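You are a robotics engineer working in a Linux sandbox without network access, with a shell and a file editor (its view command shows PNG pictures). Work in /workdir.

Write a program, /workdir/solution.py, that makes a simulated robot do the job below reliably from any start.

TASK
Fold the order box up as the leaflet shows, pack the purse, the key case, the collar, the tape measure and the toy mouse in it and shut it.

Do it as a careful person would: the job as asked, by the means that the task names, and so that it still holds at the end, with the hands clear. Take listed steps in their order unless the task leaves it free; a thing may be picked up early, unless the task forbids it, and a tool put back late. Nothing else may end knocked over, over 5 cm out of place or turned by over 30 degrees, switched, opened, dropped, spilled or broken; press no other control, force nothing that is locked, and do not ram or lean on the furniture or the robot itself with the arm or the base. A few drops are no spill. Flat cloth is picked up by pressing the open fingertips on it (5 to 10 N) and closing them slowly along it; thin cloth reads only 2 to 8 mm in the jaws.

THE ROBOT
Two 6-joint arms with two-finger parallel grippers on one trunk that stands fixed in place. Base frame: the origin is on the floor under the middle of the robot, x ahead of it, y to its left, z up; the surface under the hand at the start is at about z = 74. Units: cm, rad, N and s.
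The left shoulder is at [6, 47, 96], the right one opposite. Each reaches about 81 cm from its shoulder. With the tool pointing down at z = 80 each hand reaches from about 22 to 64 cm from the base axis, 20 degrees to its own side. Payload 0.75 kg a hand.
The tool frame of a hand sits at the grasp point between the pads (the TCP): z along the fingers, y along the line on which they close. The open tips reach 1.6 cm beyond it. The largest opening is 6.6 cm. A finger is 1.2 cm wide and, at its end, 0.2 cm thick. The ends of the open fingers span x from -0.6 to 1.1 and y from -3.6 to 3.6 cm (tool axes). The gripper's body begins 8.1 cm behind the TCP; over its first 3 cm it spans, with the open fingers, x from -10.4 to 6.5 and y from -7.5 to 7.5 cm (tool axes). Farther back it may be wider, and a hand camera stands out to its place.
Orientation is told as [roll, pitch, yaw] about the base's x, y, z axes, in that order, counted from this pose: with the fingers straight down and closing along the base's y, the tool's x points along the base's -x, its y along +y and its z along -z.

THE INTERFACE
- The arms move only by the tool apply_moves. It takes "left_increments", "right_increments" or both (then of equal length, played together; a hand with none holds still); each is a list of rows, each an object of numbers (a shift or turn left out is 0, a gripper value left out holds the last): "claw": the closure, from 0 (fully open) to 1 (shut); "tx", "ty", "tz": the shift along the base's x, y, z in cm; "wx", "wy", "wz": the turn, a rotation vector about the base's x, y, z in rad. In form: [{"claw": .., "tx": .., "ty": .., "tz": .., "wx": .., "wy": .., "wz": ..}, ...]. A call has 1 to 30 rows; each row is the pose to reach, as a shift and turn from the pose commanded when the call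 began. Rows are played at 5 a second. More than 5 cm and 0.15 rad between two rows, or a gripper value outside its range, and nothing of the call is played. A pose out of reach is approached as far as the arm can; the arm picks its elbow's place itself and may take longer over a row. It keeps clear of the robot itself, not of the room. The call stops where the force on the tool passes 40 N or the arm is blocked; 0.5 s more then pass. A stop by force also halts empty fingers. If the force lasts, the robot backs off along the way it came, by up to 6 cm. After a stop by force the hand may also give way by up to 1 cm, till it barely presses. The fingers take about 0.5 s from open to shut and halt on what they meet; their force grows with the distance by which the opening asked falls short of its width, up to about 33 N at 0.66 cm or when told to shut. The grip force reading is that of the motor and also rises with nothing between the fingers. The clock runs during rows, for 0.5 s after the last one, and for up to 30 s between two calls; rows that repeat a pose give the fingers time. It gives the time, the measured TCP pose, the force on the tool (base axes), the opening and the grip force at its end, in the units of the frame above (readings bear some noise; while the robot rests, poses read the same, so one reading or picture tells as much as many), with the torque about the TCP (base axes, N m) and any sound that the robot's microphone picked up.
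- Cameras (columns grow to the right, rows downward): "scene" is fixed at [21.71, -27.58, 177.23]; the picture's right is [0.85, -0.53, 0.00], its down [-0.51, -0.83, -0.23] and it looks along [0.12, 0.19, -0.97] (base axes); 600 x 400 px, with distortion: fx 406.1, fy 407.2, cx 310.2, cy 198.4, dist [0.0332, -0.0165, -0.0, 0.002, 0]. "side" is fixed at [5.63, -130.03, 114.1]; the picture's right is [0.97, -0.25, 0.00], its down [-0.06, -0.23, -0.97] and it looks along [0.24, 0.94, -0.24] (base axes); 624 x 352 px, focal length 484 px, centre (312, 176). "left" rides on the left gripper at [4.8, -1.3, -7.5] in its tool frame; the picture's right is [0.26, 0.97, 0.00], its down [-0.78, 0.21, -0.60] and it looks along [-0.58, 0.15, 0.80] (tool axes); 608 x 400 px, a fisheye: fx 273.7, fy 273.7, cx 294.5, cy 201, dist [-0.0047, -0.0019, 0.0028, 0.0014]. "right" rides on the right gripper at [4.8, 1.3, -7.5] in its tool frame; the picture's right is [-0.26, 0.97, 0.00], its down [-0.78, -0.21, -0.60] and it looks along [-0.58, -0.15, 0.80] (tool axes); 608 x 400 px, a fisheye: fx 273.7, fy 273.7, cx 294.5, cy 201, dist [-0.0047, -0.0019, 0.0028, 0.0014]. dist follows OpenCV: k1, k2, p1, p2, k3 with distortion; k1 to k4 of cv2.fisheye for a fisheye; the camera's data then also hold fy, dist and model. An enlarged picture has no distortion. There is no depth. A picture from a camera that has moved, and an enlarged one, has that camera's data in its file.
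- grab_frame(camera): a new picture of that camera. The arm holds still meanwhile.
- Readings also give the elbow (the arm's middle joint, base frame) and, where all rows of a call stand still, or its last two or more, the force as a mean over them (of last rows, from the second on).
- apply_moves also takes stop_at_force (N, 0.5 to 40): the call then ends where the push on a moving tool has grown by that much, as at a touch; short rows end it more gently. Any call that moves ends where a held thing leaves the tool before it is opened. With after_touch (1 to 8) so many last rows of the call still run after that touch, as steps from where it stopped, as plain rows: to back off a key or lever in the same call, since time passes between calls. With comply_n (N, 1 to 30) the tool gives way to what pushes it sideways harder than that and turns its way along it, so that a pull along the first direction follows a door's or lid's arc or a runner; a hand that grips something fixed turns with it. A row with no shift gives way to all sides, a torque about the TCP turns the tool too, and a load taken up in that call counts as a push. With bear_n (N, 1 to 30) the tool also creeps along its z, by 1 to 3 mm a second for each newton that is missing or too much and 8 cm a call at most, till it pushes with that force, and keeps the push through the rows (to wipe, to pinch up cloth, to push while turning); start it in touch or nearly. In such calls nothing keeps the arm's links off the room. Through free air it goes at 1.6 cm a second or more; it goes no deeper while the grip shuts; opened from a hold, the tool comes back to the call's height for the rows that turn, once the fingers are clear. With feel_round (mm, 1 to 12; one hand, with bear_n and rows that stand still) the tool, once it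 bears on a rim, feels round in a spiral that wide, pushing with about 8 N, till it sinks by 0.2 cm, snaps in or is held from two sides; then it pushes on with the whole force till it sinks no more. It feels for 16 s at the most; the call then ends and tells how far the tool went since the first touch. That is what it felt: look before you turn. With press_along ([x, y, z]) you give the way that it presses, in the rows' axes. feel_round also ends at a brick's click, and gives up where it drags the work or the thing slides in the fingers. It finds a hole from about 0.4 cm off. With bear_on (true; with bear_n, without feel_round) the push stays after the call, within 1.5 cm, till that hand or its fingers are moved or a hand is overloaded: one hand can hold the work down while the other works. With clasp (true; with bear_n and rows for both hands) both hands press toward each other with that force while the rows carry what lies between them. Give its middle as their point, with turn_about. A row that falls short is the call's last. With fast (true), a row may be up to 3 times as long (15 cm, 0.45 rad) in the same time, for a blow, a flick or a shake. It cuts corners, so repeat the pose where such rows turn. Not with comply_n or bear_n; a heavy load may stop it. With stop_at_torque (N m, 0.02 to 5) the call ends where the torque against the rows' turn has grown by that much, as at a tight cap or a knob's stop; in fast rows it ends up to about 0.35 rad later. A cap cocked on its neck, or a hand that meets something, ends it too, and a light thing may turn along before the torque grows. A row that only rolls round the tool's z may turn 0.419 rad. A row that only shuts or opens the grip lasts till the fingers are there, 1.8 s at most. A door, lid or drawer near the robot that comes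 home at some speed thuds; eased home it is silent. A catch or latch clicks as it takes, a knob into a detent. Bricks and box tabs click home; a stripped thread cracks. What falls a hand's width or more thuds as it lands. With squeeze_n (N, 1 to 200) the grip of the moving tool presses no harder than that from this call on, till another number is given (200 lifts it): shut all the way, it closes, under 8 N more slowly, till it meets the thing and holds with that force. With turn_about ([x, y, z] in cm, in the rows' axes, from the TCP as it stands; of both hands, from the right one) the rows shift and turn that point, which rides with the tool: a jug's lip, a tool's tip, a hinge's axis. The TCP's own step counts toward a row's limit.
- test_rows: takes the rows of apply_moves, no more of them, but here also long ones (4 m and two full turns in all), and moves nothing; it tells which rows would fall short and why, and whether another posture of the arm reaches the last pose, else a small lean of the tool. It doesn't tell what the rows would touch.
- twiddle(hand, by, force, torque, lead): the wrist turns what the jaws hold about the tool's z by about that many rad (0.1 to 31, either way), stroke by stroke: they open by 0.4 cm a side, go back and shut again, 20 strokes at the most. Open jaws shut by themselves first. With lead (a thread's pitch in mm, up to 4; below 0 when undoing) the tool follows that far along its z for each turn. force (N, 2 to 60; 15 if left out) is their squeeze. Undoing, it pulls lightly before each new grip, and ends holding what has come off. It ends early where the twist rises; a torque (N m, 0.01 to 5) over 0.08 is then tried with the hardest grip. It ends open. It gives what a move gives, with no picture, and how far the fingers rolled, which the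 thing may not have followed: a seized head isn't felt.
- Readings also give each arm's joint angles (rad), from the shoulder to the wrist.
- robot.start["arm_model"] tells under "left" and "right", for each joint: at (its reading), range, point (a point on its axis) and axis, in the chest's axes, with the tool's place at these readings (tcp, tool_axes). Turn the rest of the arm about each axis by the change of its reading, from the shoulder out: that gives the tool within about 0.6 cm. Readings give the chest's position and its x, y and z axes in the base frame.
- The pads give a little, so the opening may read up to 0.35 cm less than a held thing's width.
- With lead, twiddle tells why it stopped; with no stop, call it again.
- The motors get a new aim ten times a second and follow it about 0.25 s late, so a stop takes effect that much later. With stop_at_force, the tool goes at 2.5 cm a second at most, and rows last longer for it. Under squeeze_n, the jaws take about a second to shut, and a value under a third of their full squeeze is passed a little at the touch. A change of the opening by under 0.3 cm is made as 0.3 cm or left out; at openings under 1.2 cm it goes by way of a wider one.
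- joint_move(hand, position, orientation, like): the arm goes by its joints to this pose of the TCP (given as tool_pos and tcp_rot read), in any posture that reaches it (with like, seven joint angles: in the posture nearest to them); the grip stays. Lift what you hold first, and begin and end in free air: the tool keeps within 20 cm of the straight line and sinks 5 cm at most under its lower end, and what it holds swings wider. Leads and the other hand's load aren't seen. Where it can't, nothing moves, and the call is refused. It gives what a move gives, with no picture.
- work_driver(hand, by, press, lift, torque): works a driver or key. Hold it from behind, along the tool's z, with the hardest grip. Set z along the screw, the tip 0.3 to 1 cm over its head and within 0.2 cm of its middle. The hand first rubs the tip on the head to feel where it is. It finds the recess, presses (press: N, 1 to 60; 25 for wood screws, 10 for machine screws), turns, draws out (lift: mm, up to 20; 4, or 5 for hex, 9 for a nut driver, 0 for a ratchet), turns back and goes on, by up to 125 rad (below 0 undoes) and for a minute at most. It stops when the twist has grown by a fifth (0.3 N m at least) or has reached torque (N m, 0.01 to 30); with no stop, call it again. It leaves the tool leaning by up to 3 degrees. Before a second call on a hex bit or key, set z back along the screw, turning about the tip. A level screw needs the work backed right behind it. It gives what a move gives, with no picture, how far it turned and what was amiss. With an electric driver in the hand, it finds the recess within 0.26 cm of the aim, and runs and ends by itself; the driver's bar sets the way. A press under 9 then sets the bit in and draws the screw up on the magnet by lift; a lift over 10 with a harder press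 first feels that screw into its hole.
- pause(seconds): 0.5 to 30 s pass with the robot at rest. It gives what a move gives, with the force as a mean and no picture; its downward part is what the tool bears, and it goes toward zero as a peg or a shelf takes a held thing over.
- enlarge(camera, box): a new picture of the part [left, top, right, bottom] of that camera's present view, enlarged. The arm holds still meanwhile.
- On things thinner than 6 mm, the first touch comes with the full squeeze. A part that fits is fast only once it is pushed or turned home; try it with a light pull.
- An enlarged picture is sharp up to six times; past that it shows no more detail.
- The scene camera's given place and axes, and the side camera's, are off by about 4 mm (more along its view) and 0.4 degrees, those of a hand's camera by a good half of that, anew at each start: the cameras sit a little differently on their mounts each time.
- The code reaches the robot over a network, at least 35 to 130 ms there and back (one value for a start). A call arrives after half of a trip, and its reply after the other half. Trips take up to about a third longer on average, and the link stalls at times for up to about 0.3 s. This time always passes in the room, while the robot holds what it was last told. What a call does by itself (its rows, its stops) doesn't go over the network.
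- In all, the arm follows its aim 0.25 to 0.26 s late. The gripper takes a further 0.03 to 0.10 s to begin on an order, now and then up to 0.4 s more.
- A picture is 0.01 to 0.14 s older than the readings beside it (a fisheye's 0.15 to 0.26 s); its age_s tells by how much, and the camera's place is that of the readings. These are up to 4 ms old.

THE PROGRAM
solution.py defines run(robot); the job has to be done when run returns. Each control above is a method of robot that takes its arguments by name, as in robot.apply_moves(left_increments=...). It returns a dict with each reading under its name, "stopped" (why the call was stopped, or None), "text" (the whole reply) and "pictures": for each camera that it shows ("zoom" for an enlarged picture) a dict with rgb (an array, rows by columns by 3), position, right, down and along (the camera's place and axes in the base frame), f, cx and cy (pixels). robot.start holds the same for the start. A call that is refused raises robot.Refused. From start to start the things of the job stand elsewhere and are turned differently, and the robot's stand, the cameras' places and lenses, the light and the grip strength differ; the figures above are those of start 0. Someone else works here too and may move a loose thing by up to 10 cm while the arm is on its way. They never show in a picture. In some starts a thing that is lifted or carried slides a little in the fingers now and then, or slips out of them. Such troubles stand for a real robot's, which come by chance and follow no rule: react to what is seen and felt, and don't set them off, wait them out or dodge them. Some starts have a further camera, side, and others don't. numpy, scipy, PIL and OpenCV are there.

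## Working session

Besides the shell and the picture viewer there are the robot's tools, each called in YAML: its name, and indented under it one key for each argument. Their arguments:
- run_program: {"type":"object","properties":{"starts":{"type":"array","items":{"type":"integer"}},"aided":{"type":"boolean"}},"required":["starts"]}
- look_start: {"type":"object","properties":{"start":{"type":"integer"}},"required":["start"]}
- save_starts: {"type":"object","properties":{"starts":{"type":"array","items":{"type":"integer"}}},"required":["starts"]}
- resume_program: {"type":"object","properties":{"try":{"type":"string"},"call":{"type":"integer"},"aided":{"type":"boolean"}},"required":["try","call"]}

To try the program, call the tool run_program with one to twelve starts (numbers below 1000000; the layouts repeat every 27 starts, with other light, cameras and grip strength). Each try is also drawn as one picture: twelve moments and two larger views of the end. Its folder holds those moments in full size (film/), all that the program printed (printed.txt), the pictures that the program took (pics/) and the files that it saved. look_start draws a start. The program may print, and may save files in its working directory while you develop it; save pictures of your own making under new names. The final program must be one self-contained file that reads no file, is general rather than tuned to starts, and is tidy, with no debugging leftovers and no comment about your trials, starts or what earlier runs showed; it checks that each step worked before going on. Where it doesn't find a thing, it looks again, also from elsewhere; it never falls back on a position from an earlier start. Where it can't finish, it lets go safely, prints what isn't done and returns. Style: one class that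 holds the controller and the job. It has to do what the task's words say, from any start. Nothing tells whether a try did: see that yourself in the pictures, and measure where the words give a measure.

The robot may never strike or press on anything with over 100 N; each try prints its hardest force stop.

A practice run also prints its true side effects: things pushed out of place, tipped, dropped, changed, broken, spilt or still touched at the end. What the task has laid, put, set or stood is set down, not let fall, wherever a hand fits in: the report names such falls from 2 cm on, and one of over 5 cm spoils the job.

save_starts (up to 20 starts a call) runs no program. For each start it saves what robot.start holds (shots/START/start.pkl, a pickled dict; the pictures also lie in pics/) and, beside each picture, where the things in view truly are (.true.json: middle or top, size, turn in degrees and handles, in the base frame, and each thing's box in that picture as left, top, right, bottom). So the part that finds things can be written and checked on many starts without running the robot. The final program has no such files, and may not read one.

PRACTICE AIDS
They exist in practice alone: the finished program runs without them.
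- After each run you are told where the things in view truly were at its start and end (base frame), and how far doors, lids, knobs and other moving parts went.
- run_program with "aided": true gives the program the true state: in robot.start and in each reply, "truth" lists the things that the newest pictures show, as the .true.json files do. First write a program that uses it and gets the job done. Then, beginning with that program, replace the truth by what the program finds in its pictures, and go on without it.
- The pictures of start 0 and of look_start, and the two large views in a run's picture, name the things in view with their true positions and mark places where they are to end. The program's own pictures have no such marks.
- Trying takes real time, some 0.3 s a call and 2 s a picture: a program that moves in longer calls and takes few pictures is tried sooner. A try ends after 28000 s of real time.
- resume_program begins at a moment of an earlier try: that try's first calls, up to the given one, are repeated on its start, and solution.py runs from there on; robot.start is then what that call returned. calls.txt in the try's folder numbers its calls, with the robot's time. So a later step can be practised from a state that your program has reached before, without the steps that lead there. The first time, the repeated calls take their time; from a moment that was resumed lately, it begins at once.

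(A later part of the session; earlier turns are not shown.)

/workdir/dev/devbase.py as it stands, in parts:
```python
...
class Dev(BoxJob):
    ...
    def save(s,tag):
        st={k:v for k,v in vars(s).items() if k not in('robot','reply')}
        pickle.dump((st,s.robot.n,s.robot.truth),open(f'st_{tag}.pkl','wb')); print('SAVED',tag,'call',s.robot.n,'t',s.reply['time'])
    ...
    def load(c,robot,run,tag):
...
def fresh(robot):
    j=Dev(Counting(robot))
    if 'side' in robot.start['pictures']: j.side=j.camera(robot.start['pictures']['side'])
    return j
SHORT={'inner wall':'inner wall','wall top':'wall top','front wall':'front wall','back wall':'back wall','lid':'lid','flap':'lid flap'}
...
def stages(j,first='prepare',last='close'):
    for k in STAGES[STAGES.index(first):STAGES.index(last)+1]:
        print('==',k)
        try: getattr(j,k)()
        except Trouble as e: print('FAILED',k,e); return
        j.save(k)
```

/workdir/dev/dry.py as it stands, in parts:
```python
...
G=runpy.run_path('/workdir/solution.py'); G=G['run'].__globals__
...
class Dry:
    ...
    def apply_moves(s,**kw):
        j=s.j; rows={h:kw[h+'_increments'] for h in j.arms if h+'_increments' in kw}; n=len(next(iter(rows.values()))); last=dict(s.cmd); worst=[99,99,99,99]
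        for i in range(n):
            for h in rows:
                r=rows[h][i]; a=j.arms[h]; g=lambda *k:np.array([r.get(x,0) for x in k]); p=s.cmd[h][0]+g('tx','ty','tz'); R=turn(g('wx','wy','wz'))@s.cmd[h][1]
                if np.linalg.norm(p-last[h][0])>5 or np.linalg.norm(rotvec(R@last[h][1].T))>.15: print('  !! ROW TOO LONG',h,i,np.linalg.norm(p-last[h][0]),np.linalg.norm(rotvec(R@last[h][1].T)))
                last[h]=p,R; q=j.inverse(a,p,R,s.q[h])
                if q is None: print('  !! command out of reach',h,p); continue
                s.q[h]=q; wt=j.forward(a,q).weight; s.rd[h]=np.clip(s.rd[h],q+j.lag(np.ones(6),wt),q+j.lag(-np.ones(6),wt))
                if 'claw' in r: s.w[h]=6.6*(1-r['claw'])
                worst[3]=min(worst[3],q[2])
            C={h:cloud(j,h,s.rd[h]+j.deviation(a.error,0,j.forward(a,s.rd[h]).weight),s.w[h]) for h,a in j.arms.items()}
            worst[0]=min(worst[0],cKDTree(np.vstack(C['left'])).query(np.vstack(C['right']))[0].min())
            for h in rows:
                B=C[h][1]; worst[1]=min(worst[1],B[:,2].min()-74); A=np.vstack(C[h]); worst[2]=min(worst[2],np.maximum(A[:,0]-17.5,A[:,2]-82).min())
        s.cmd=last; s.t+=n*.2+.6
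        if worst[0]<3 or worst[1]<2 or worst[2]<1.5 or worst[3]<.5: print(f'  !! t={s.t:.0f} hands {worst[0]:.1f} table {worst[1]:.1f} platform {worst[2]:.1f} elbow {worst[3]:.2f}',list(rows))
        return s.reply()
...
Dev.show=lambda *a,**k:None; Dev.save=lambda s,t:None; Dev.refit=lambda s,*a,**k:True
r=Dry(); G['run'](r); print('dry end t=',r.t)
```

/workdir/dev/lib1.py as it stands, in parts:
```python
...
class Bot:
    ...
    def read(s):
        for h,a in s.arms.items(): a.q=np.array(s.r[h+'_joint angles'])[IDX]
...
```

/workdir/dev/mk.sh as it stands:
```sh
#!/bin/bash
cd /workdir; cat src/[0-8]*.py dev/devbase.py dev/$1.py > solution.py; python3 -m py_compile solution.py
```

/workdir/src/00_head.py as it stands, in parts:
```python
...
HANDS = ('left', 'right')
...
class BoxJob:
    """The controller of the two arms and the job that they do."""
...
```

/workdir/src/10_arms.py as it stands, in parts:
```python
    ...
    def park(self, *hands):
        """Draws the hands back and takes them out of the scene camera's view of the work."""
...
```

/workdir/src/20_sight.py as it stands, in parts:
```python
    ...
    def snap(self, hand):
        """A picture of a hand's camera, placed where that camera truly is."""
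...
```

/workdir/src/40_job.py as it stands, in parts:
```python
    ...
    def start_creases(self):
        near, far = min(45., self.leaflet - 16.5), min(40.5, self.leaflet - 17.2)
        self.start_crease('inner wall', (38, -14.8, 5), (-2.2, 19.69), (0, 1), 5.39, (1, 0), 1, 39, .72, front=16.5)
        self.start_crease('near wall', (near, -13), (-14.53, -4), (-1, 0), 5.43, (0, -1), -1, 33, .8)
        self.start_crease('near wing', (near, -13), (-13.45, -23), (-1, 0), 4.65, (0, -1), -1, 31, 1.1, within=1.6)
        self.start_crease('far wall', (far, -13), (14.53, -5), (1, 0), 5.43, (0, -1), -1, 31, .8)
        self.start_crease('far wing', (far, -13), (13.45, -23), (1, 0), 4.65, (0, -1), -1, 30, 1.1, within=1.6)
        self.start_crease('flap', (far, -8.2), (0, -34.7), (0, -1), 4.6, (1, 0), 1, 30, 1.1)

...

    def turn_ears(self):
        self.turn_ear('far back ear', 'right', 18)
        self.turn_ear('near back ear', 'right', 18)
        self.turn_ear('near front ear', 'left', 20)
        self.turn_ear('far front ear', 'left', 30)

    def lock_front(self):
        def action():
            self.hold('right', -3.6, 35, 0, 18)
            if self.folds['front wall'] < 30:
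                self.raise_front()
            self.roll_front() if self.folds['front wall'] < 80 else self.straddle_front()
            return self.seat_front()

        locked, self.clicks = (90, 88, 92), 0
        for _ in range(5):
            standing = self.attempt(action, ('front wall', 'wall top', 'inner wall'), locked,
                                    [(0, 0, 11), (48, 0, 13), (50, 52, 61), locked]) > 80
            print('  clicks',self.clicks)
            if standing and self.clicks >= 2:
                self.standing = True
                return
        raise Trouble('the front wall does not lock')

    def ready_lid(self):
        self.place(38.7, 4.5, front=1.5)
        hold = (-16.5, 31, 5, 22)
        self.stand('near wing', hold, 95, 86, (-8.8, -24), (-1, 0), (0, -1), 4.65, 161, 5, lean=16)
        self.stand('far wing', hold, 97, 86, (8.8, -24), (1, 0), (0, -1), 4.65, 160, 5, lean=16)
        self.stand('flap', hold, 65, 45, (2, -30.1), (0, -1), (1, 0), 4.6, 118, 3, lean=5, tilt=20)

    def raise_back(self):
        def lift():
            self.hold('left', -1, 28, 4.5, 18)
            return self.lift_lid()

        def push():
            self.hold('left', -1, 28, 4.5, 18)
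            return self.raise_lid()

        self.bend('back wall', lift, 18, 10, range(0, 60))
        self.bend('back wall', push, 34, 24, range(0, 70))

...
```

```bash
cd /workdir; python3 - <<'E'
p='src/40_job.py'; s=open(p).read()
s=s.replace("118, 3, lean=5, tilt=20)\n","118, 3, lean=5, tilt=20)\n        self.park(*HANDS)\n")
open(p,'w').write(s)
E
cat >> dev/devbase.py <<'E'
def _snap(s,hand):
    c=BoxJob.snap(s,hand); c.truth={k:s.robot.truth['order box '+n]['now'] for k,n in SHORT.items() if s.robot.truth.get('order box '+n,{}).get('n')==s.robot.n}; return c
Dev.snap=_snap
def _judge(s,cam,names,settings):
    before=dict(s.folds); BoxJob.judge(s,cam,names,settings); tr=getattr(cam,'truth',{})
    s.__dict__.setdefault('judged',0); s.judged+=1
    c=SimpleNamespace(**{**vars(cam),'image':cam.image.round().astype(np.uint8)})
    pickle.dump((c,s.box,s.table,before,names,list(settings),s.white),open(f'jd_{s.judged:02d}.pkl','wb'))
    print('JUDGE',s.judged,names[0],'est',[s.folds[k] for k in names],'true',[tr.get(k) for k in names])
    if getattr(s,'cheat',0) and any(k in tr for k in names):
        s.folds.update(zip(names,min(settings,key=lambda x:sum(abs(a-tr[k]) for a,k in zip(x,names) if k in tr))))
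    s.save(f'j{s.judged}')
Dev.judge=_judge; Dev.merge=0; Dev.clicks=0
E
cat > dev/x7.py <<'E'
import contextlib
def run(robot):
    with open('log.txt','w',buffering=1) as f, contextlib.redirect_stdout(f):
        j=fresh(robot); j.cheat=1; j.merge=int(abs(robot.start['pictures']['scene']['position'][0])*100)%2
        stages(j)
E
cat > dev/dry2.py <<'E'
#!/usr/bin/env python3
# dry run of stages: dry2.py FIRST LAST foot dx,dy,dyaw ...
import sys,glob,json
src=open('/workdir/dev/dry.py').read().replace("r=Dry(); G['run'](r); print('dry end t=',r.t)","")
exec(src)
import io,contextlib
Dev.see=lambda *a,**k:None
def look(s): s.park(*(h for h in G['HANDS'] if h!=s.holder))
Dev.look=look; Dev.snap=lambda s,h:None; Dev.overhead=lambda *a:None
def judge(s,*a): s.clicks=2
Dev.judge=judge
def let_go(s): raise SystemError
Dev.let_go=let_go
first,last,foot=sys.argv[1:4]
for a in sys.argv[4:]:
    off=np.array(a.split(','),float)*[1,1,1/57.3]; r=Dry(); j=Dev.load(r,'073_start11','b'); j.leaflet=float(foot)
    def place(x,y,d=0,front=0,within=.7): j.park(*G['HANDS']); j.box=np.array([x,y,d/57.3])+off*within/.7
    j.place=place; j.pack=lambda:None
    if first in('turn_ears','lock_front'): place(min(40.5,j.leaflet-17.2),-8.2)
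    if first in('raise_back','close'): place(38.7,4.5)
    bend=j.bend; j.bend=lambda name,*a:(print('--',name),bend(name,*a))
    o=io.StringIO()
    with contextlib.redirect_stdout(o):
        try: G['stages'](j,first,last)
        except SystemError: pass
    at='';print('#',a,'t',round(r.t))
    for l in o.getvalue().split('\n'):
        if l[:2] in('==','--'): at=l
        elif ('!!' in l and not ('table 1.' in l and float(l.split('platform')[1].split()[0])>1.5 and float(l.split('hands')[1].split()[0])>3 and float(l.split('elbow')[1].split()[0])>.5)) or 'FAIL' in l or 'TROUBLE' in l: print(at,l)
E
dev/mk.sh x7; time (python3 dev/dry2.py start_creases close 60 1,1,-2.5 -1,-1,2.5 > /tmp/a & python3 dev/dry2.py start_creases close 60 1,-1,2.5 -1,1,-2.5 > /tmp/b; wait; cat /tmp/a /tmp/b)
```

```text
# 1,1,-2.5 t 7
-- inner wall   TROUBLE the right hand does not reach [36.3  3.2 76.4]
# -1,-1,2.5 t 666
-- near wall   !! t=236 hands 4.8 table 9.0 platform 1.2 elbow 1.87 ['right']
-- near wing   !! command out of reach left [36.24 -9.76 71.33]
# 1,-1,2.5 t 476
-- near wing   TROUBLE the left hand does not reach [ 40.4 -11.9  76.7]
# -1,1,-2.5 t 667
-- near wall   !! t=236 hands 4.6 table 9.0 platform 1.0 elbow 1.77 ['right']
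-- near wing   !! t=488 hands 6.3 table 8.1 platform 0.7 elbow 2.15 ['right']
real	0m15.517s
user	0m24.014s
sys	0m0.249s
```

```bash
cd /workdir; sed -i 's/(38, -14.8, 5)/(36.7, -15.3, 7)/; s/self.place(38.7, 4.5, front=1.5)/self.place(38.8, 4.8, front=1.5)/; s/hold = (-16.5, 31, 5, 22)/hold = (-15.5, 35, 5, 21)/' src/40_job.py; sed -i 's/place(38.7,4.5)/place(38.8,4.8)/' dev/dry2.py; dev/mk.sh x7; (python3 dev/dry2.py start_creases close 60 1,1,-2.5 -1,-1,2.5 0,0,0 > /tmp/a & python3 dev/dry2.py start_creases close 56 1,-1,2.5 -1,1,-2.5 0,0,0 > /tmp/b; wait; cat /tmp/a /tmp/b)
```

```text
# 1,1,-2.5 t 667
-- near wing   !! t=480 hands 43.4 table 0.7 platform 13.2 elbow 1.01 ['left']
-- flap   !! t=547 hands 42.9 table 0.7 platform 13.2 elbow 1.01 ['left']
# -1,-1,2.5 t 666
-- near wall   !! t=236 hands 4.8 table 9.0 platform 1.2 elbow 1.87 ['right']
-- near wing   !! t=479 hands 41.5 table 0.6 platform 12.2 elbow 0.96 ['left']
-- flap   !! t=544 hands 40.8 table 0.6 platform 12.2 elbow 0.96 ['left']
# 0,0,0 t 667
-- near wing   !! t=480 hands 42.4 table 0.6 platform 12.6 elbow 0.98 ['left']
-- flap   !! t=546 hands 41.9 table 0.6 platform 12.6 elbow 0.99 ['left']
# 1,-1,2.5 t 665
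-- near wall   !! t=236 hands 4.8 table 9.0 platform 1.3 elbow 1.87 ['right']
-- near wing   !! t=478 hands 41.8 table 0.5 platform 12.8 elbow 0.85 ['left']
-- flap   !! t=544 hands 41.2 table 0.5 platform 12.9 elbow 0.85 ['left']
# -1,1,-2.5 t 665
-- near wall   !! t=45 hands 47.4 table 9.2 platform 1.2 elbow 2.02 ['right']
-- near wall   !! t=47 hands 47.9 table 9.2 platform 1.2 elbow 1.99 ['right']
-- near wing   !! t=80 hands 62.4 table 10.4 platform 0.4 elbow 2.56 ['right']
-- near wing   !! t=82 hands 63.2 table 9.4 platform 0.3 elbow 2.59 ['right']
-- near wing   !! t=83 hands 63.4 table 9.4 platform 0.3 elbow 2.55 ['right']
-- near wing   !! t=84 hands 63.5 table 9.2 platform 1.0 elbow 2.54 ['right']
-- near wing   !! t=85 hands 63.6 table 9.3 platform 1.2 elbow 2.54 ['right']
-- near wing   !! t=86 hands 63.7 table 9.3 platform 1.3 elbow 2.53 ['right']
-- near wing   !! t=87 hands 63.7 table 9.4 platform 1.3 elbow 2.53 ['right']
-- near wing   !! t=88 hands 63.7 table 9.4 platform 1.4 elbow 2.53 ['right']
-- near wing   !! t=88 hands 63.7 table 9.4 platform 1.4 elbow 2.53 ['right']
-- near wing   !! t=89 hands 63.7 table 9.4 platform 1.4 elbow 2.52 ['right']
-- near wing   !! t=90 hands 63.7 table 9.4 platform 1.5 elbow 2.52 ['right']
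-- near wing   !! t=91 hands 63.7 table 9.4 platform 1.5 elbow 2.52 ['right']
-- near wing   !! t=92 hands 63.7 table 9.3 platform 1.5 elbow 2.51 ['right']
-- near wing   !! t=97 hands 63.9 table 9.2 platform 1.4 elbow 2.54 ['right']
-- near wall   !! t=230 hands 6.0 table 10.4 platform 0.9 elbow 1.89 ['right']
-- near wall   !! t=235 hands 4.6 table 9.0 platform 0.7 elbow 1.81 ['right']
-- near wing   !! t=477 hands 43.1 table 0.8 platform 11.6 elbow 1.10 ['left']
-- near wing   !! t=487 hands 7.6 table 8.1 platform 0.7 elbow 2.13 ['right']
-- flap   !! t=543 hands 42.6 table 0.8 platform 11.6 elbow 1.10 ['left']
# 0,0,0 t 665
-- near wall   !! t=236 hands 4.7 table 9.0 platform 1.0 elbow 1.84 ['right']
-- near wing   !! t=478 hands 42.4 table 0.6 platform 12.6 elbow 0.98 ['left']
-- flap   !! t=544 hands 41.9 table 0.6 platform 12.6 elbow 0.99 ['left']
```

run_program:
  starts: [24,8,16,25,3,4,2,15,11,0,19,21]
  aided: true

```text
start 24: the program ran to its end; ended at 1270 s after 570 calls; force stops 0; side effects: none; picture: runs/081_start24/film.png
truly, at the start (base frame, cm): order box middle [36.3, -14.3, 74.1], turned 177.0 degrees; purse middle [33.1, 18.6, 74.9], turned 84.0 degrees; order box inside top [36.3, -14.4, 74.2], turned 177.0 degrees; key case middle [51.0, 19.0, 74.9], turned 154.0 degrees; collar middle [35.1, 11.1, 74.8], turned -84.0 degrees; tape measure middle [42.2, 13.0, 74.8], turned 0.0 degrees; toy mouse middle [51.5, 12.5, 74.9], turned -175.0 degrees; brass s type middle [44.8, 25.0, 75.1], turned -90.0 degrees; order box front wall middle [36.9, -3.2, 74.1], turned to -0.0 degrees (shut 90.0, open 0.0); brass e type middle [36.8, 25.0, 75.1], turned -90.0 degrees; order box wall top middle [37.0, -0.2, 74.1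], turned to -0.0 degrees (shut 90.0, open 0.0); order box right side middle [24.5, -13.8, 74.1], turned to 0.0 degrees (shut 90.0, open 0.0); type holder middle [42.8, 44.5, 76.0], turned -90.0 degrees; order box right front ear middle [25.1, -2.6, 74.1], turned to -0.0 degrees (shut 90.0, open 0.0); order box inner wall middle [37.1, 2.7, 74.1], turned to -0.0 degrees (shut 90.0, open 0.0); type leaflet middle [66.7, 44.0, 87.3], turned -90.0 degrees
truly, at the end (base frame, cm): order box middle [38.1, 13.2, 74.1], turned -175.0 degrees; purse middle [32.8, 9.4, 75.1], turned 4.0 degrees; order box inside top [38.1, 13.0, 74.2], turned -175.0 degrees; key case middle [42.6, 10.5, 75.1], turned -176.0 degrees; collar middle [32.8, 15.8, 75.0], turned -95.0 degrees; tape measure middle [42.2, 17.0, 75.0], turned -4.0 degrees; toy mouse middle [37.6, 13.7, 75.1], turned -89.0 degrees; end stop middle [28.8, 48.2, 74.7], turned -90.0 degrees; thumb nut middle [28.8, 39.0, 74.8], turned -90.0 degrees; oil bottle middle [22.3, -68.3, 77.9], turned -90.0 degrees; brass h type middle [28.8, 30.5, 75.1], turned -90.0 degrees; type holder middle [42.8, 44.5, 76.0], turned -90.0 degrees; brass paw type middle [28.8, 25.0, 75.1], turned -90.0 degrees; order box wall top middle [37.4, 21.4, 79.5], turned to 87.8 degrees (shut 90.0, open 0.0); dubbin tin middle [22.3, -75.5, 75.4], turned -90.0 degrees; brass e type middle [36.8, 25.0, 75.1], turned -90.0 degrees
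truly, parts that move: order box front wall turns from 90 (shut) to 0 (open) degrees: -0 at the start, -0.2 to 90.5 on the way, 89.5 at the end; order box wall top turns from 90 (shut) to 0 (open) degrees: -0 at the start, -0.1 to 99.6 on the way, 87.8 at the end; order box right side turns from 90 (shut) to 0 (open) degrees: 0 at the start, 0 to 149.5 on the way, 89.7 at the end; order box right front ear turns from 90 (shut) to 0 (open) degrees: -0 at the start, -27.7 to 154.2 on the way, 89.6 at the end; order box inner wall turns from 90 (shut) to 0 (open) degrees: -0 at the start, -0 to 102.1 on the way, 91.4 at the end; order box lid flap turns from 90 (shut) to 0 (open) degrees: 0 at the start, 0 to 135.2 on the way, 79 at the end; order box right lid wing turns from 90 (shut) to 0 (open) degrees: 0 at the start, 0 to 155.6 on the way, 91 at the end; order box lid turns from 90 (shut) to 0 (open) degrees: 0 at the start, -4.5 to 52.9 on the way, 26 at the end

start 8: the program ran to its end; ended at 533 s after 298 calls; force stops 0; side effects: none; picture: runs/081_start8/film.png
truly, at the start (base frame, cm): order box middle [35.6, -26.8, 74.1], turned -149.0 degrees; purse middle [24.8, 12.1, 74.9], turned 122.0 degrees; order box inside top [35.6, -26.9, 74.2], turned -149.0 degrees; key case middle [36.4, 0.9, 74.9], turned 31.0 degrees; collar middle [25.7, 2.5, 74.8], turned -122.0 degrees; tape measure middle [50.7, 11.5, 74.8], turned 25.0 degrees; toy mouse middle [38.0, 12.0, 74.9], turned 65.0 degrees; brass e type middle [36.8, 20.0, 75.1], turned -90.0 degrees; brass paw type middle [28.8, 20.0, 75.1], turned -90.0 degrees; brass s type middle [44.8, 20.0, 75.1], turned -90.0 degrees; brass h type middle [28.8, 25.5, 75.1], turned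 -90.0 degrees; order box wall top middle [28.4, -14.7, 74.1], turned to -0.0 degrees (shut 90.0, open 0.0); order box front wall middle [29.9, -17.2, 74.1], turned to -0.0 degrees (shut 90.0, open 0.0); order box inner wall middle [26.9, -12.2, 74.1], turned to -0.0 degrees (shut 90.0, open 0.0); order box left front ear middle [40.0, -11.2, 74.1], turned to -0.0 degrees (shut 90.0, open 0.0); order box left side middle [45.7, -20.8, 74.1], turned to -0.0 degrees (shut 90.0, open 0.0)
truly, at the end (base frame, cm): order box middle [44.8, -12.9, 74.1], turned -178.0 degrees; purse middle [50.4, 26.1, 74.9], turned 121.0 degrees; order box inside top [44.8, -13.0, 74.2], turned -178.0 degrees; key case middle [51.4, 37.0, 74.9], turned 30.0 degrees; collar middle [34.8, 40.1, 74.8], turned -117.0 degrees; tape measure middle [42.2, 25.3, 74.8], turned 29.0 degrees; toy mouse middle [35.8, 27.4, 74.9], turned 54.0 degrees; end stop middle [28.8, 43.2, 74.7], turned -90.0 degrees; thumb nut middle [28.8, 34.0, 74.8], turned -90.0 degrees; oil bottle middle [22.3, -73.3, 77.9], turned -90.0 degrees; type holder middle [42.8, 39.5, 76.0], turned -90.0 degrees; order box right lid wing middle [34.5, -35.6, 74.1], turned to 0.4 degrees (shut 90.0, open 0.0); brass h type middle [28.8, 25.5, 75.1], turned -90.0 degrees; order box lid flap middle [45.7, -45.3, 74.1], turned to 0.5 degrees (shut 90.0, open 0.0); brass paw type middle [28.8, 20.0, 75.1], turned -90.0 degrees; order box lid middle [45.4, -34.9, 74.1], turned to 0.1 degrees (shut 90.0, open 0.0)
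truly, parts that move: order box wall top turns from 90 (shut) to 0 (open) degrees: -0 at the start, -0.2 to 8.4 on the way, 0.3 at the end; order box front wall turns from 90 (shut) to 0 (open) degrees: -0 at the start, -0.2 to 0.4 on the way, -0 at the end; order box inner wall turns from 90 (shut) to 0 (open) degrees: -0 at the start, -0.1 to 32.8 on the way, 12 at the end; order box left front ear turns from 90 (shut) to 0 (open) degrees: -0 at the start, -0 to 0.3 on the way, 0.1 at the end; order box left side turns from 90 (shut) to 0 (open) degrees: -0 at the start, -0 to 0.2 on the way, 0.2 at the end; order box right back ear turns from 90 (shut) to 0 (open) degrees: 0 at the start, 0 to 0.1 on the way, -0 at the end; order box right lid wing turns from 90 (shut) to 0 (open) degrees: 0 at the start, -0.2 to 0.5 on the way, 0.4 at the end; order box right side turns from 90 (shut) to 0 (open) degrees: -0 at the start, -0 to 36.7 on the way, 14.4 at the end

start 16: the program ran to its end; ended at 1254 s after 544 calls; force stops 0; side effects: none; picture: runs/081_start16/film.png
truly, at the start (base frame, cm): order box middle [35.0, 6.0, 74.1], turned 176.0 degrees; purse middle [32.0, 28.5, 75.1], turned -114.0 degrees; order box inside top [34.9, 5.9, 74.2], turned 176.0 degrees; key case middle [53.2, 26.3, 74.9], turned -47.0 degrees; collar middle [23.5, 28.0, 74.8], turned -140.0 degrees; tape measure middle [46.1, 23.9, 75.0], turned 107.0 degrees; toy mouse middle [65.9, 20.5, 74.9], turned -165.0 degrees; order box back wall middle [34.1, -5.2, 74.1], turned to -0.0 degrees (shut 90.0, open 0.0); order box left back ear middle [45.9, -5.9, 74.1], turned to 0.0 degrees (shut 90.0, open 0.0); order box right back ear middle [22.4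, -4.2, 74.1], turned to 0.0 degrees (shut 90.0, open 0.0); order box left side middle [46.7, 5.1, 74.1], turned to 0.0 degrees (shut 90.0, open 0.0); order box lid middle [33.4, -15.9, 74.1], turned to 0.0 degrees (shut 90.0, open 0.0); order box right side middle [23.2, 6.8, 74.1], turned to -0.0 degrees (shut 90.0, open 0.0); order box left lid wing middle [44.2, -17.1, 74.1], turned to 0.0 degrees (shut 90.0, open 0.0); order box front wall middle [35.8, 17.1, 74.1], turned to -0.0 degrees (shut 90.0, open 0.0); order box right lid wing middle [22.5, -15.5, 74.1], turned to 0.0 degrees (shut 90.0, open 0.0)
truly, at the end (base frame, cm): order box middle [38.7, 11.8, 74.1], turned 180.0 degrees; purse middle [33.9, 8.2, 75.1], turned 180.0 degrees; order box inside top [38.7, 11.7, 74.2], turned 180.0 degrees; key case middle [43.2, 7.9, 75.1], turned -4.0 degrees; collar middle [34.3, 14.0, 75.0], turned 160.0 degrees; tape measure middle [43.1, 14.3, 75.0], turned 139.0 degrees; toy mouse middle [38.5, 11.5, 75.1], turned 102.0 degrees; oil bottle middle [22.3, -58.3, 77.9], turned -90.0 degrees; thumb nut middle [28.8, 49.0, 74.8], turned -90.0 degrees; brass h type middle [28.8, 40.5, 75.1], turned -90.0 degrees; brass paw type middle [28.8, 35.0, 75.1], turned -90.0 degrees; dubbin tin middle [22.3, -65.5, 75.4], turned -90.0 degrees; end stop middle [28.8, 58.2, 74.7], turned -90.0 degrees; brass e type middle [36.8, 35.0, 75.1], turned -90.0 degrees; type holder middle [42.8, 54.5, 76.0], turned -90.0 degrees; brass s type middle [44.8, 35.0, 75.1], turned -90.0 degrees
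truly, parts that move: order box back wall turns from 90 (shut) to 0 (open) degrees: -0 at the start, -0.2 to 90.5 on the way, 47.1 at the end; order box left back ear turns from 90 (shut) to 0 (open) degrees: 0 at the start, -27.8 to 156.2 on the way, 89 at the end; order box right back ear turns from 90 (shut) to 0 (open) degrees: 0 at the start, -37.8 to 155.6 on the way, 89.4 at the end; order box left side turns from 90 (shut) to 0 (open) degrees: 0 at the start, 0 to 150.2 on the way, 89.7 at the end; order box lid turns from 90 (shut) to 0 (open) degrees: 0 at the start, -1.5 to 59.2 on the way, 28.6 at the end; order box right side turns from 90 (shut) to 0 (open) degrees: -0 at the start, -0 to 152.2 on the way, 89.7 at the end; order box left lid wing turns from 90 (shut) to 0 (open) degrees: 0 at the start, 0 to 166.8 on the way, 97.4 at the end; order box front wall turns from 90 (shut) to 0 (open) degrees: -0 at the start, -0.2 to 90.5 on the way, 89.5 at the end

start 25: the program ran to its end; ended at 475 s after 279 calls; force stops 0; side effects: none; picture: runs/081_start25/film.png
truly, at the start (base frame, cm): order box middle [49.9, -16.8, 74.1], turned -178.0 degrees; purse middle [44.3, 18.8, 74.9], turned -19.0 degrees; order box inside top [49.9, -17.0, 74.2], turned -178.0 degrees; key case middle [63.9, 16.6, 74.9], turned 19.0 degrees; collar middle [34.3, 2.0, 74.8], turned -112.0 degrees; tape measure middle [51.3, 10.4, 74.8], turned 132.0 degrees; toy mouse middle [61.8, 9.3, 74.9], turned 161.0 degrees; brass paw type middle [38.8, 25.0, 75.1], turned -90.0 degrees; brass e type middle [46.8, 25.0, 75.1], turned -90.0 degrees; brass h type middle [38.8, 30.5, 75.1], turned -90.0 degrees; brass s type middle [54.8, 25.0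, 75.1], turned -90.0 degrees; order box right side middle [38.1, -17.3, 74.1], turned to 0.0 degrees (shut 90.0, open 0.0); order box right front ear middle [37.8, -6.1, 74.1], turned to -0.0 degrees (shut 90.0, open 0.0); thumb nut middle [38.8, 39.0, 74.8], turned -90.0 degrees; order box inner wall middle [49.3, 0.2, 74.1], turned to -0.0 degrees (shut 90.0, open 0.0); order box wall top middle [49.4, -2.7, 74.1], turned to -0.0 degrees (shut 90.0, open 0.0)
truly, at the end (base frame, cm): order box middle [45.3, -13.4, 74.1], turned -178.0 degrees; purse middle [44.3, 18.8, 74.9], turned -19.0 degrees; order box inside top [45.3, -13.5, 74.2], turned -178.0 degrees; key case middle [63.9, 16.6, 74.9], turned 19.0 degrees; collar middle [60.1, 30.8, 74.8], turned -102.0 degrees; tape measure middle [45.1, 32.7, 74.8], turned 143.0 degrees; toy mouse middle [53.0, 19.8, 74.9], turned 154.0 degrees; end stop middle [38.8, 48.2, 74.7], turned -90.0 degrees; oil bottle middle [32.3, -68.3, 77.9], turned -90.0 degrees; thumb nut middle [38.8, 39.0, 74.8], turned -90.0 degrees; brass h type middle [38.8, 30.5, 75.1], turned -90.0 degrees; order box right lid wing middle [35.1, -36.1, 74.1], turned to 0.5 degrees (shut 90.0, open 0.0); order box lid flap middle [46.3, -45.8, 74.1], turned to 0.7 degrees (shut 90.0, open 0.0); dubbin tin middle [32.3, -75.5, 75.4], turned -90.0 degrees; brass paw type middle [38.8, 25.0, 75.1], turned -90.0 degrees; type holder middle [52.8, 44.5, 76.0], turned -90.0 degrees
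truly, parts that move: order box right side turns from 90 (shut) to 0 (open) degrees: 0 at the start, 0 to 35.8 on the way, 14 at the end; order box right front ear turns from 90 (shut) to 0 (open) degrees: -0 at the start, -0 to 0.2 on the way, 0.1 at the end; order box inner wall turns from 90 (shut) to 0 (open) degrees: -0 at the start, -0.2 to 31.4 on the way, 11 at the end; order box wall top turns from 90 (shut) to 0 (open) degrees: -0 at the start, -0.1 to 11.2 on the way, 0.3 at the end; order box right lid wing turns from 90 (shut) to 0 (open) degrees: 0 at the start, -0.2 to 1 on the way, 0.5 at the end; order box lid flap turns from 90 (shut) to 0 (open) degrees: 0 at the start, 0 to 0.7 on the way, 0.7 at the end; order box front wall turns from 90 (shut) to 0 (open) degrees: -0 at the start, -0.2 to 0.3 on the way, -0 at the end; order box left front ear turns from 90 (shut) to 0 (open) degrees: -0 at the start, -0 to 0.2 on the way, 0.1 at the end

start 3: the program ran to its end; ended at 1622 s after 730 calls; force stops 0; side effects: none; picture: runs/081_start3/film.png
truly, at the start (base frame, cm): order box middle [45.4, -16.3, 74.1], turned 158.0 degrees; purse middle [25.3, -0.6, 74.9], turned -91.0 degrees; order box inside top [45.4, -16.4, 74.2], turned 158.0 degrees; key case middle [36.3, 4.8, 74.9], turned -8.0 degrees; collar middle [40.8, 20.3, 74.8], turned -110.0 degrees; tape measure middle [42.3, 12.5, 74.8], turned 33.0 degrees; toy mouse middle [51.5, 21.5, 74.9], turned -121.0 degrees; order box right side middle [34.5, -11.9, 74.1], turned to -0.0 degrees (shut 90.0, open 0.0); order box right front ear middle [38.6, -1.6, 74.1], turned to -0.0 degrees (shut 90.0, open 0.0); order box right back ear middle [30.4,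 -22.2, 74.1], turned to 0.0 degrees (shut 90.0, open 0.0); order box front wall middle [49.6, -5.9, 74.1], turned to -0.0 degrees (shut 90.0, open 0.0); order box wall top middle [50.7, -3.2, 74.1], turned to -0.0 degrees (shut 90.0, open 0.0); order box inner wall middle [51.8, -0.5, 74.1], turned to -0.0 degrees (shut 90.0, open 0.0); order box back wall middle [41.3, -26.7, 74.1], turned to -0.0 degrees (shut 90.0, open 0.0); brass paw type middle [28.8, 30.0, 75.1], turned -90.0 degrees; order box left side middle [56.4, -20.7, 74.1], turned to -0.0 degrees (shut 90.0, open 0.0)
truly, at the end (base frame, cm): order box middle [36.3, 10.3, 74.1], turned 179.0 degrees; purse middle [32.9, 7.6, 75.1], turned 177.0 degrees; order box inside top [36.3, 10.1, 74.2], turned 179.0 degrees; key case middle [42.4, 8.2, 75.1], turned -1.0 degrees; collar middle [34.2, 13.8, 75.0], turned -112.0 degrees; tape measure middle [42.7, 14.1, 75.0], turned 23.0 degrees; toy mouse middle [37.9, 12.2, 75.1], turned -94.0 degrees; thumb nut middle [28.8, 44.0, 74.8], turned -90.0 degrees; oil bottle middle [22.3, -63.3, 77.9], turned -90.0 degrees; end stop middle [28.8, 53.2, 74.7], turned -90.0 degrees; brass h type middle [28.8, 35.5, 75.1], turned -90.0 degrees; brass paw type middle [28.8, 30.0, 75.1], turned -90.0 degrees; type holder middle [42.8, 49.5, 76.0], turned -90.0 degrees; dubbin tin middle [22.3, -70.5, 75.4], turned -90.0 degrees; brass e type middle [36.8, 30.0, 75.1], turned -90.0 degrees; brass s type middle [44.8, 30.0, 75.1], turned -90.0 degrees
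truly, parts that move: order box right side turns from 90 (shut) to 0 (open) degrees: -0 at the start, -0 to 150.5 on the way, 89.7 at the end; order box right front ear turns from 90 (shut) to 0 (open) degrees: -0 at the start, -29.1 to 156.2 on the way, 89.6 at the end; order box right back ear turns from 90 (shut) to 0 (open) degrees: 0 at the start, -29 to 152.8 on the way, 87.5 at the end; order box front wall turns from 90 (shut) to 0 (open) degrees: -0 at the start, -0.2 to 90.6 on the way, 89.5 at the end; order box wall top turns from 90 (shut) to 0 (open) degrees: -0 at the start, -0.1 to 100.6 on the way, 88.7 at the end; order box inner wall turns from 90 (shut) to 0 (open) degrees: -0 at the start, -0.1 to 106.8 on the way, 90.5 at the end; order box back wall turns from 90 (shut) to 0 (open) degrees: -0 at the start, -0.2 to 90.5 on the way, 44 at the end; order box left side turns from 90 (shut) to 0 (open) degrees: -0 at the start, -0 to 149.8 on the way, 89.2 at the end

start 4: the program ran to its end; ended at 1251 s after 572 calls; force stops 0; side effects: none; picture: runs/081_start4/film.png
truly, at the start (base frame, cm): order box middle [42.6, -7.2, 74.1], turned 177.0 degrees; purse middle [69.6, 16.9, 74.9], turned -94.0 degrees; order box inside top [42.6, -7.3, 74.2], turned 177.0 degrees; key case middle [57.1, 29.5, 74.9], turned 137.0 degrees; collar middle [30.9, 17.4, 74.8], turned 144.0 degrees; tape measure middle [48.4, 18.5, 74.8], turned -140.0 degrees; toy mouse middle [58.8, 14.4, 74.9], turned -17.0 degrees; brass paw type middle [33.8, 30.0, 75.1], turned -90.0 degrees; brass e type middle [41.8, 30.0, 75.1], turned -90.0 degrees; brass h type middle [33.8, 35.5, 75.1], turned -90.0 degrees; brass s type middle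 [49.8, 30.0, 75.1], turned -90.0 degrees; order box right side middle [30.8, -6.6, 74.1], turned to 0.0 degrees (shut 90.0, open 0.0); thumb nut middle [33.8, 44.0, 74.8], turned -90.0 degrees; order box right front ear middle [31.4, 4.5, 74.1], turned to -0.0 degrees (shut 90.0, open 0.0); order box front wall middle [43.2, 4.0, 74.1], turned to -0.0 degrees (shut 90.0, open 0.0); order box wall top middle [43.3, 6.9, 74.1], turned to -0.0 degrees (shut 90.0, open 0.0)
truly, at the end (base frame, cm): order box middle [38.5, 5.6, 74.1], turned -179.0 degrees; purse middle [69.6, 16.9, 74.9], turned -94.0 degrees; order box inside top [38.5, 5.5, 74.2], turned -179.0 degrees; key case middle [42.8, 1.6, 75.1], turned -180.0 degrees; collar middle [30.9, 17.4, 74.8], turned 144.0 degrees; tape measure middle [48.4, 18.5, 74.8], turned -140.0 degrees; toy mouse middle [38.1, 4.8, 75.1], turned -93.0 degrees; oil bottle middle [27.3, -63.3, 77.9], turned -90.0 degrees; thumb nut middle [33.8, 44.0, 74.8], turned -90.0 degrees; end stop middle [33.8, 53.2, 74.7], turned -90.0 degrees; brass h type middle [33.8, 35.5, 75.1], turned -90.0 degrees; brass paw type middle [33.8, 30.0, 75.1], turned -90.0 degrees; dubbin tin middle [27.3, -70.5, 75.4], turned -90.0 degrees; type holder middle [47.8, 49.5, 76.0], turned -90.0 degrees; brass e type middle [41.8, 30.0, 75.1], turned -90.0 degrees; order box lid flap middle [38.7, -20.8, 88.1], turned to 61.0 degrees (shut 90.0, open 0.0)
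truly, parts that move: order box right side turns from 90 (shut) to 0 (open) degrees: 0 at the start, 0 to 151.5 on the way, 89.9 at the end; order box right front ear turns from 90 (shut) to 0 (open) degrees: -0 at the start, -34.2 to 154.2 on the way, 89.6 at the end; order box front wall turns from 90 (shut) to 0 (open) degrees: -0 at the start, -0.2 to 90.5 on the way, 89.5 at the end; order box wall top turns from 90 (shut) to 0 (open) degrees: -0 at the start, -0.3 to 100.4 on the way, 88.2 at the end; order box lid flap turns from 90 (shut) to 0 (open) degrees: 0 at the start, 0 to 109.6 on the way, 61 at the end; order box inner wall turns from 90 (shut) to 0 (open) degrees: -0 at the start, -0.2 to 105.7 on the way, 91 at the end; order box left front ear turns from 90 (shut) to 0 (open) degrees: -0 at the start, -31 to 154.5 on the way, 89.6 at the end; order box left side turns from 90 (shut) to 0 (open) degrees: 0 at the start, 0 to 150.9 on the way, 89.1 at the end

start 2: the program ran to its end; ended at 1428 s after 628 calls; force stops 0; side effects: type paw was pushed out of place; picture: runs/081_start2/film.png
truly, at the start (base frame, cm): order box middle [31.0, -14.0, 74.1], turned 178.0 degrees; purse middle [32.9, 9.6, 74.9], turned 117.0 degrees; order box inside top [31.0, -14.1, 74.2], turned 178.0 degrees; key case middle [53.1, 6.6, 74.9], turned -153.0 degrees; collar middle [33.8, 1.6, 75.0], turned -94.0 degrees; tape measure middle [57.3, -8.4, 74.8], turned -54.0 degrees; toy mouse middle [24.0, 9.2, 74.9], turned -5.0 degrees; brass e type middle [36.8, 15.0, 75.1], turned -90.0 degrees; brass paw type middle [28.8, 15.0, 75.1], turned -90.0 degrees; order box inner wall middle [31.6, 3.0, 74.1], turned to 0.0 degrees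 (shut 90.0, open 0.0); order box wall top middle [31.5, 0.1, 74.1], turned to 0.0 degrees (shut 90.0, open 0.0); brass s type middle [44.8, 15.0, 75.1], turned -90.0 degrees; brass h type middle [28.8, 20.5, 75.1], turned -90.0 degrees; order box front wall middle [31.4, -2.8, 74.1], turned to -0.0 degrees (shut 90.0, open 0.0); order box left front ear middle [43.2, -3.2, 74.1], turned to 0.0 degrees (shut 90.0, open 0.0); order box right front ear middle [19.6, -2.4, 74.1], turned to -0.0 degrees (shut 90.0, open 0.0)
truly, at the end (base frame, cm): order box middle [39.1, 10.1, 74.1], turned -179.0 degrees; purse middle [34.6, 7.0, 75.1], turned -177.0 degrees; order box inside top [39.1, 10.0, 74.2], turned -179.0 degrees; key case middle [43.5, 6.9, 75.1], turned -179.0 degrees; collar middle [34.9, 13.1, 75.0], turned -90.0 degrees; tape measure middle [43.6, 13.2, 75.0], turned -32.0 degrees; toy mouse middle [38.9, 10.4, 75.1], turned -91.0 degrees; end stop middle [28.8, 38.2, 74.7], turned -90.0 degrees; thumb nut middle [28.8, 29.0, 74.8], turned -90.0 degrees; type holder middle [42.8, 34.5, 76.0], turned -90.0 degrees; oil bottle middle [22.3, -78.3, 77.9], turned -90.0 degrees; brass h type middle [28.8, 20.5, 75.1], turned -90.0 degrees; order box wall top middle [38.9, 18.4, 79.5], turned to 87.4 degrees (shut 90.0, open 0.0); order box right front ear middle [32.8, 18.3, 76.8], turned to 89.6 degrees (shut 90.0, open 0.0); order box front wall middle [38.9, 18.6, 76.8], turned to 89.5 degrees (shut 90.0, open 0.0); brass e type middle [36.9, 19.3, 75.2], turned -89.0 degrees
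truly, parts that move: order box inner wall turns from 90 (shut) to 0 (open) degrees: 0 at the start, 0 to 105.1 on the way, 91.8 at the end; order box wall top turns from 90 (shut) to 0 (open) degrees: 0 at the start, -0.3 to 101.4 on the way, 87.4 at the end; order box front wall turns from 90 (shut) to 0 (open) degrees: -0 at the start, -0.2 to 90.5 on the way, 89.5 at the end; order box left front ear turns from 90 (shut) to 0 (open) degrees: 0 at the start, -36.9 to 153 on the way, 89.6 at the end; order box right front ear turns from 90 (shut) to 0 (open) degrees: -0 at the start, -30.3 to 154.5 on the way, 89.6 at the end; order box back wall turns from 90 (shut) to 0 (open) degrees: -0 at the start, -0.2 to 90.5 on the way, 51.3 at the end; order box lid flap turns from 90 (shut) to 0 (open) degrees: 0 at the start, 0 to 136.9 on the way, 80 at the end; order box lid turns from 90 (shut) to 0 (open) degrees: -0 at the start, -4.8 to 55.2 on the way, 27.1 at the end

start 15: the program ran to its end; ended at 1175 s after 519 calls; force stops 0; side effects: none; picture: runs/081_start15/film.png
truly, at the start (base frame, cm): order box middle [39.4, -13.5, 74.1], turned 160.0 degrees; purse middle [27.7, 25.8, 74.9], turned -152.0 degrees; order box inside top [39.4, -13.6, 74.2], turned 160.0 degrees; key case middle [48.9, 27.9, 74.9], turned -174.0 degrees; collar middle [57.3, 14.1, 74.8], turned 168.0 degrees; tape measure middle [46.7, 20.3, 74.8], turned 141.0 degrees; toy mouse middle [33.6, 12.2, 74.9], turned -44.0 degrees; brass e type middle [36.8, 35.0, 75.1], turned -90.0 degrees; order box right front ear middle [32.1, 1.0, 74.1], turned to -0.0 degrees (shut 90.0, open 0.0); order box right side middle [28.3, -9.5, 74.1], turned to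 0.0 degrees (shut 90.0, open 0.0); order box front wall middle [43.2, -2.9, 74.1], turned to -0.0 degrees (shut 90.0, open 0.0); brass s type middle [44.8, 35.0, 75.1], turned -90.0 degrees; brass paw type middle [28.8, 35.0, 75.1], turned -90.0 degrees; order box wall top middle [44.2, -0.2, 74.1], turned to -0.0 degrees (shut 90.0, open 0.0); order box inner wall middle [45.2, 2.6, 74.1], turned to -0.0 degrees (shut 90.0, open 0.0); brass h type middle [28.8, 40.5, 75.1], turned -90.0 degrees
truly, at the end (base frame, cm): order box middle [38.5, 9.6, 74.1], turned -178.0 degrees; purse middle [33.2, 6.9, 75.1], turned -83.0 degrees; order box inside top [38.5, 9.5, 74.2], turned -178.0 degrees; key case middle [43.1, 6.2, 75.1], turned -178.0 degrees; collar middle [33.6, 12.0, 75.0], turned 158.0 degrees; tape measure middle [42.3, 12.8, 75.0], turned 142.0 degrees; toy mouse middle [38.4, 9.0, 75.1], turned -86.0 degrees; oil bottle middle [22.3, -58.3, 77.9], turned -90.0 degrees; thumb nut middle [28.8, 49.0, 74.8], turned -90.0 degrees; brass h type middle [28.8, 40.5, 75.1], turned -90.0 degrees; brass paw type middle [28.8, 35.0, 75.1], turned -90.0 degrees; dubbin tin middle [22.3, -65.5, 75.4], turned -90.0 degrees; end stop middle [28.8, 58.2, 74.7], turned -90.0 degrees; brass e type middle [36.8, 35.0, 75.1], turned -90.0 degrees; type holder middle [42.8, 54.5, 76.0], turned -90.0 degrees; brass s type middle [44.8, 35.0, 75.1], turned -90.0 degrees
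truly, parts that move: order box right front ear turns from 90 (shut) to 0 (open) degrees: -0 at the start, -28.1 to 155.9 on the way, 89.6 at the end; order box right side turns from 90 (shut) to 0 (open) degrees: 0 at the start, 0 to 150.3 on the way, 89.8 at the end; order box front wall turns from 90 (shut) to 0 (open) degrees: -0 at the start, -0.2 to 90.5 on the way, 89.5 at the end; order box wall top turns from 90 (shut) to 0 (open) degrees: -0 at the start, -0.2 to 100 on the way, 87.5 at the end; order box inner wall turns from 90 (shut) to 0 (open) degrees: -0 at the start, -0.1 to 105.2 on the way, 91.7 at the end; order box lid flap turns from 90 (shut) to 0 (open) degrees: 0 at the start, 0 to 134.8 on the way, 59.4 at the end; order box left front ear turns from 90 (shut) to 0 (open) degrees: -0 at the start, -36.4 to 153 on the way, 89.6 at the end; order box left side turns from 90 (shut) to 0 (open) degrees: -0 at the start, -0 to 152 on the way, 89.8 at the end

start 11: the program ran to its end; ended at 1337 s after 589 calls; force stops 0; side effects: none; picture: runs/081_start11/film.png
truly, at the start (base frame, cm): order box middle [42.0, -13.2, 74.1], turned 174.0 degrees; purse middle [30.1, 19.1, 74.9], turned 159.0 degrees; order box inside top [41.9, -13.4, 74.2], turned 174.0 degrees; key case middle [60.1, 8.2, 74.9], turned 128.0 degrees; collar middle [39.5, 12.8, 74.8], turned -150.0 degrees; tape measure middle [29.3, 7.9, 74.8], turned -112.0 degrees; toy mouse middle [51.6, 15.4, 74.9], turned 7.0 degrees; order box right side middle [30.2, -11.9, 74.1], turned to 0.0 degrees (shut 90.0, open 0.0); order box back wall middle [40.7, -24.3, 74.1], turned to -0.0 degrees (shut 90.0, open 0.0); order box front wall middle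 [43.2, -2.1, 74.1], turned to -0.0 degrees (shut 90.0, open 0.0); brass e type middle [36.8, 25.0, 75.1], turned -90.0 degrees; order box right back ear middle [29.0, -23.0, 74.1], turned to 0.0 degrees (shut 90.0, open 0.0); brass paw type middle [28.8, 25.0, 75.1], turned -90.0 degrees; order box right front ear middle [31.5, -0.9, 74.1], turned to -0.0 degrees (shut 90.0, open 0.0); order box left side middle [53.7, -14.5, 74.1], turned to 0.0 degrees (shut 90.0, open 0.0); order box wall top middle [43.5, 0.8, 74.1], turned to -0.0 degrees (shut 90.0, open 0.0)
truly, at the end (base frame, cm): order box middle [37.0, 12.6, 74.1], turned -177.0 degrees; purse middle [31.7, 9.4, 75.1], turned -178.0 degrees; order box inside top [37.0, 12.5, 74.2], turned -177.0 degrees; key case middle [41.4, 9.4, 75.1], turned -178.0 degrees; collar middle [32.4, 15.8, 75.0], turned 147.0 degrees; tape measure middle [40.6, 16.0, 75.0], turned -163.0 degrees; toy mouse middle [36.6, 13.2, 75.1], turned 92.0 degrees; end stop middle [28.8, 48.2, 74.7], turned -90.0 degrees; thumb nut middle [28.8, 39.0, 74.8], turned -90.0 degrees; oil bottle middle [22.3, -68.3, 77.9], turned -90.0 degrees; brass h type middle [28.8, 30.5, 75.1], turned -90.0 degrees; type holder middle [42.8, 44.5, 76.0], turned -90.0 degrees; brass paw type middle [28.8, 25.0, 75.1], turned -90.0 degrees; dubbin tin middle [22.3, -75.5, 75.4], turned -90.0 degrees; order box wall top middle [36.5, 20.9, 79.5], turned to 88.6 degrees (shut 90.0, open 0.0); brass e type middle [36.8, 25.0, 75.1], turned -90.0 degrees
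truly, parts that move: order box right side turns from 90 (shut) to 0 (open) degrees: 0 at the start, 0 to 150.4 on the way, 89.7 at the end; order box back wall turns from 90 (shut) to 0 (open) degrees: -0 at the start, -0.3 to 90.5 on the way, 47.4 at the end; order box front wall turns from 90 (shut) to 0 (open) degrees: -0 at the start, -0.3 to 90.5 on the way, 89.5 at the end; order box right back ear turns from 90 (shut) to 0 (open) degrees: 0 at the start, -28.9 to 152.8 on the way, 88.4 at the end; order box right front ear turns from 90 (shut) to 0 (open) degrees: -0 at the start, -29 to 155.6 on the way, 89.6 at the end; order box left side turns from 90 (shut) to 0 (open) degrees: 0 at the start, 0 to 150.7 on the way, 89.6 at the end; order box wall top turns from 90 (shut) to 0 (open) degrees: -0 at the start, -0.1 to 100.2 on the way, 88.6 at the end; order box lid flap turns from 90 (shut) to 0 (open) degrees: 0 at the start, 0 to 136.9 on the way, 79.4 at the end

start 0: the program ran to its end; ended at 1326 s after 574 calls; force stops 0; side effects: none; picture: runs/081_start0/film.png
truly, at the start (base frame, cm): order box middle [34.2, -14.9, 74.1], turned 160.0 degrees; purse middle [45.5, 7.7, 74.9], turned -47.0 degrees; order box inside top [34.1, -15.1, 74.2], turned 160.0 degrees; key case middle [55.5, 11.6, 74.9], turned 132.0 degrees; collar middle [27.6, 8.1, 74.8], turned -20.0 degrees; tape measure middle [31.4, 16.1, 74.8], turned 159.0 degrees; toy mouse middle [38.3, 19.6, 74.9], turned -2.0 degrees; brass e type middle [36.8, 25.0, 75.1], turned -90.0 degrees; brass s type middle [44.8, 25.0, 75.1], turned -90.0 degrees; brass paw type middle [28.8, 25.0, 75.1], turned -90.0 degrees; brass h type middle [28.8, 30.5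, 75.1], turned -90.0 degrees; thumb nut middle [28.8, 39.0, 74.8], turned -90.0 degrees; type holder middle [42.8, 44.5, 76.0], turned -90.0 degrees; order box inner wall middle [40.1, 1.0, 74.1], turned to -0.0 degrees (shut 90.0, open 0.0); order box right side middle [23.1, -10.9, 74.1], turned to -0.0 degrees (shut 90.0, open 0.0); end stop middle [28.8, 48.2, 74.7], turned -90.0 degrees
truly, at the end (base frame, cm): order box middle [38.7, 7.5, 74.1], turned -178.0 degrees; purse middle [34.1, 4.3, 75.1], turned 2.0 degrees; order box inside top [38.7, 7.4, 74.2], turned -178.0 degrees; key case middle [42.7, 4.3, 75.1], turned -178.0 degrees; collar middle [34.0, 10.3, 75.0], turned -23.0 degrees; tape measure middle [42.2, 10.9, 75.0], turned 171.0 degrees; toy mouse middle [38.6, 7.3, 75.1], turned -90.0 degrees; end stop middle [28.8, 48.2, 74.7], turned -90.0 degrees; thumb nut middle [28.8, 39.0, 74.8], turned -90.0 degrees; oil bottle middle [22.3, -68.3, 77.9], turned -90.0 degrees; brass h type middle [28.8, 30.5, 75.1], turned -90.0 degrees; type holder middle [42.8, 44.5, 76.0], turned -90.0 degrees; brass paw type middle [28.8, 25.0, 75.1], turned -90.0 degrees; dubbin tin middle [22.3, -75.5, 75.4], turned -90.0 degrees; brass e type middle [36.8, 25.0, 75.1], turned -90.0 degrees; brass s type middle [44.8, 25.0, 75.1], turned -90.0 degrees
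truly, parts that move: order box inner wall turns from 90 (shut) to 0 (open) degrees: -0 at the start, -0.1 to 106.9 on the way, 91.3 at the end; order box right side turns from 90 (shut) to 0 (open) degrees: -0 at the start, -0 to 148 on the way, 89.1 at the end; order box right front ear turns from 90 (shut) to 0 (open) degrees: -0 at the start, -24.7 to 154.4 on the way, 89.6 at the end; order box lid flap turns from 90 (shut) to 0 (open) degrees: 0 at the start, 0 to 135.5 on the way, 76.6 at the end; order box left lid wing turns from 90 (shut) to 0 (open) degrees: 0 at the start, -0.1 to 163.9 on the way, 95.7 at the end; order box lid turns from 90 (shut) to 0 (open) degrees: 0 at the start, -4.4 to 53.9 on the way, 28.1 at the end; order box front wall turns from 90 (shut) to 0 (open) degrees: -0 at the start, -0.2 to 90.5 on the way, 89.5 at the end; order box wall top turns from 90 (shut) to 0 (open) degrees: -0 at the start, -0.2 to 101.2 on the way, 87.9 at the end

start 19: the program ran to its end; ended at 221 s after 131 calls; force stops 0; side effects: none; picture: runs/081_start19/film.png
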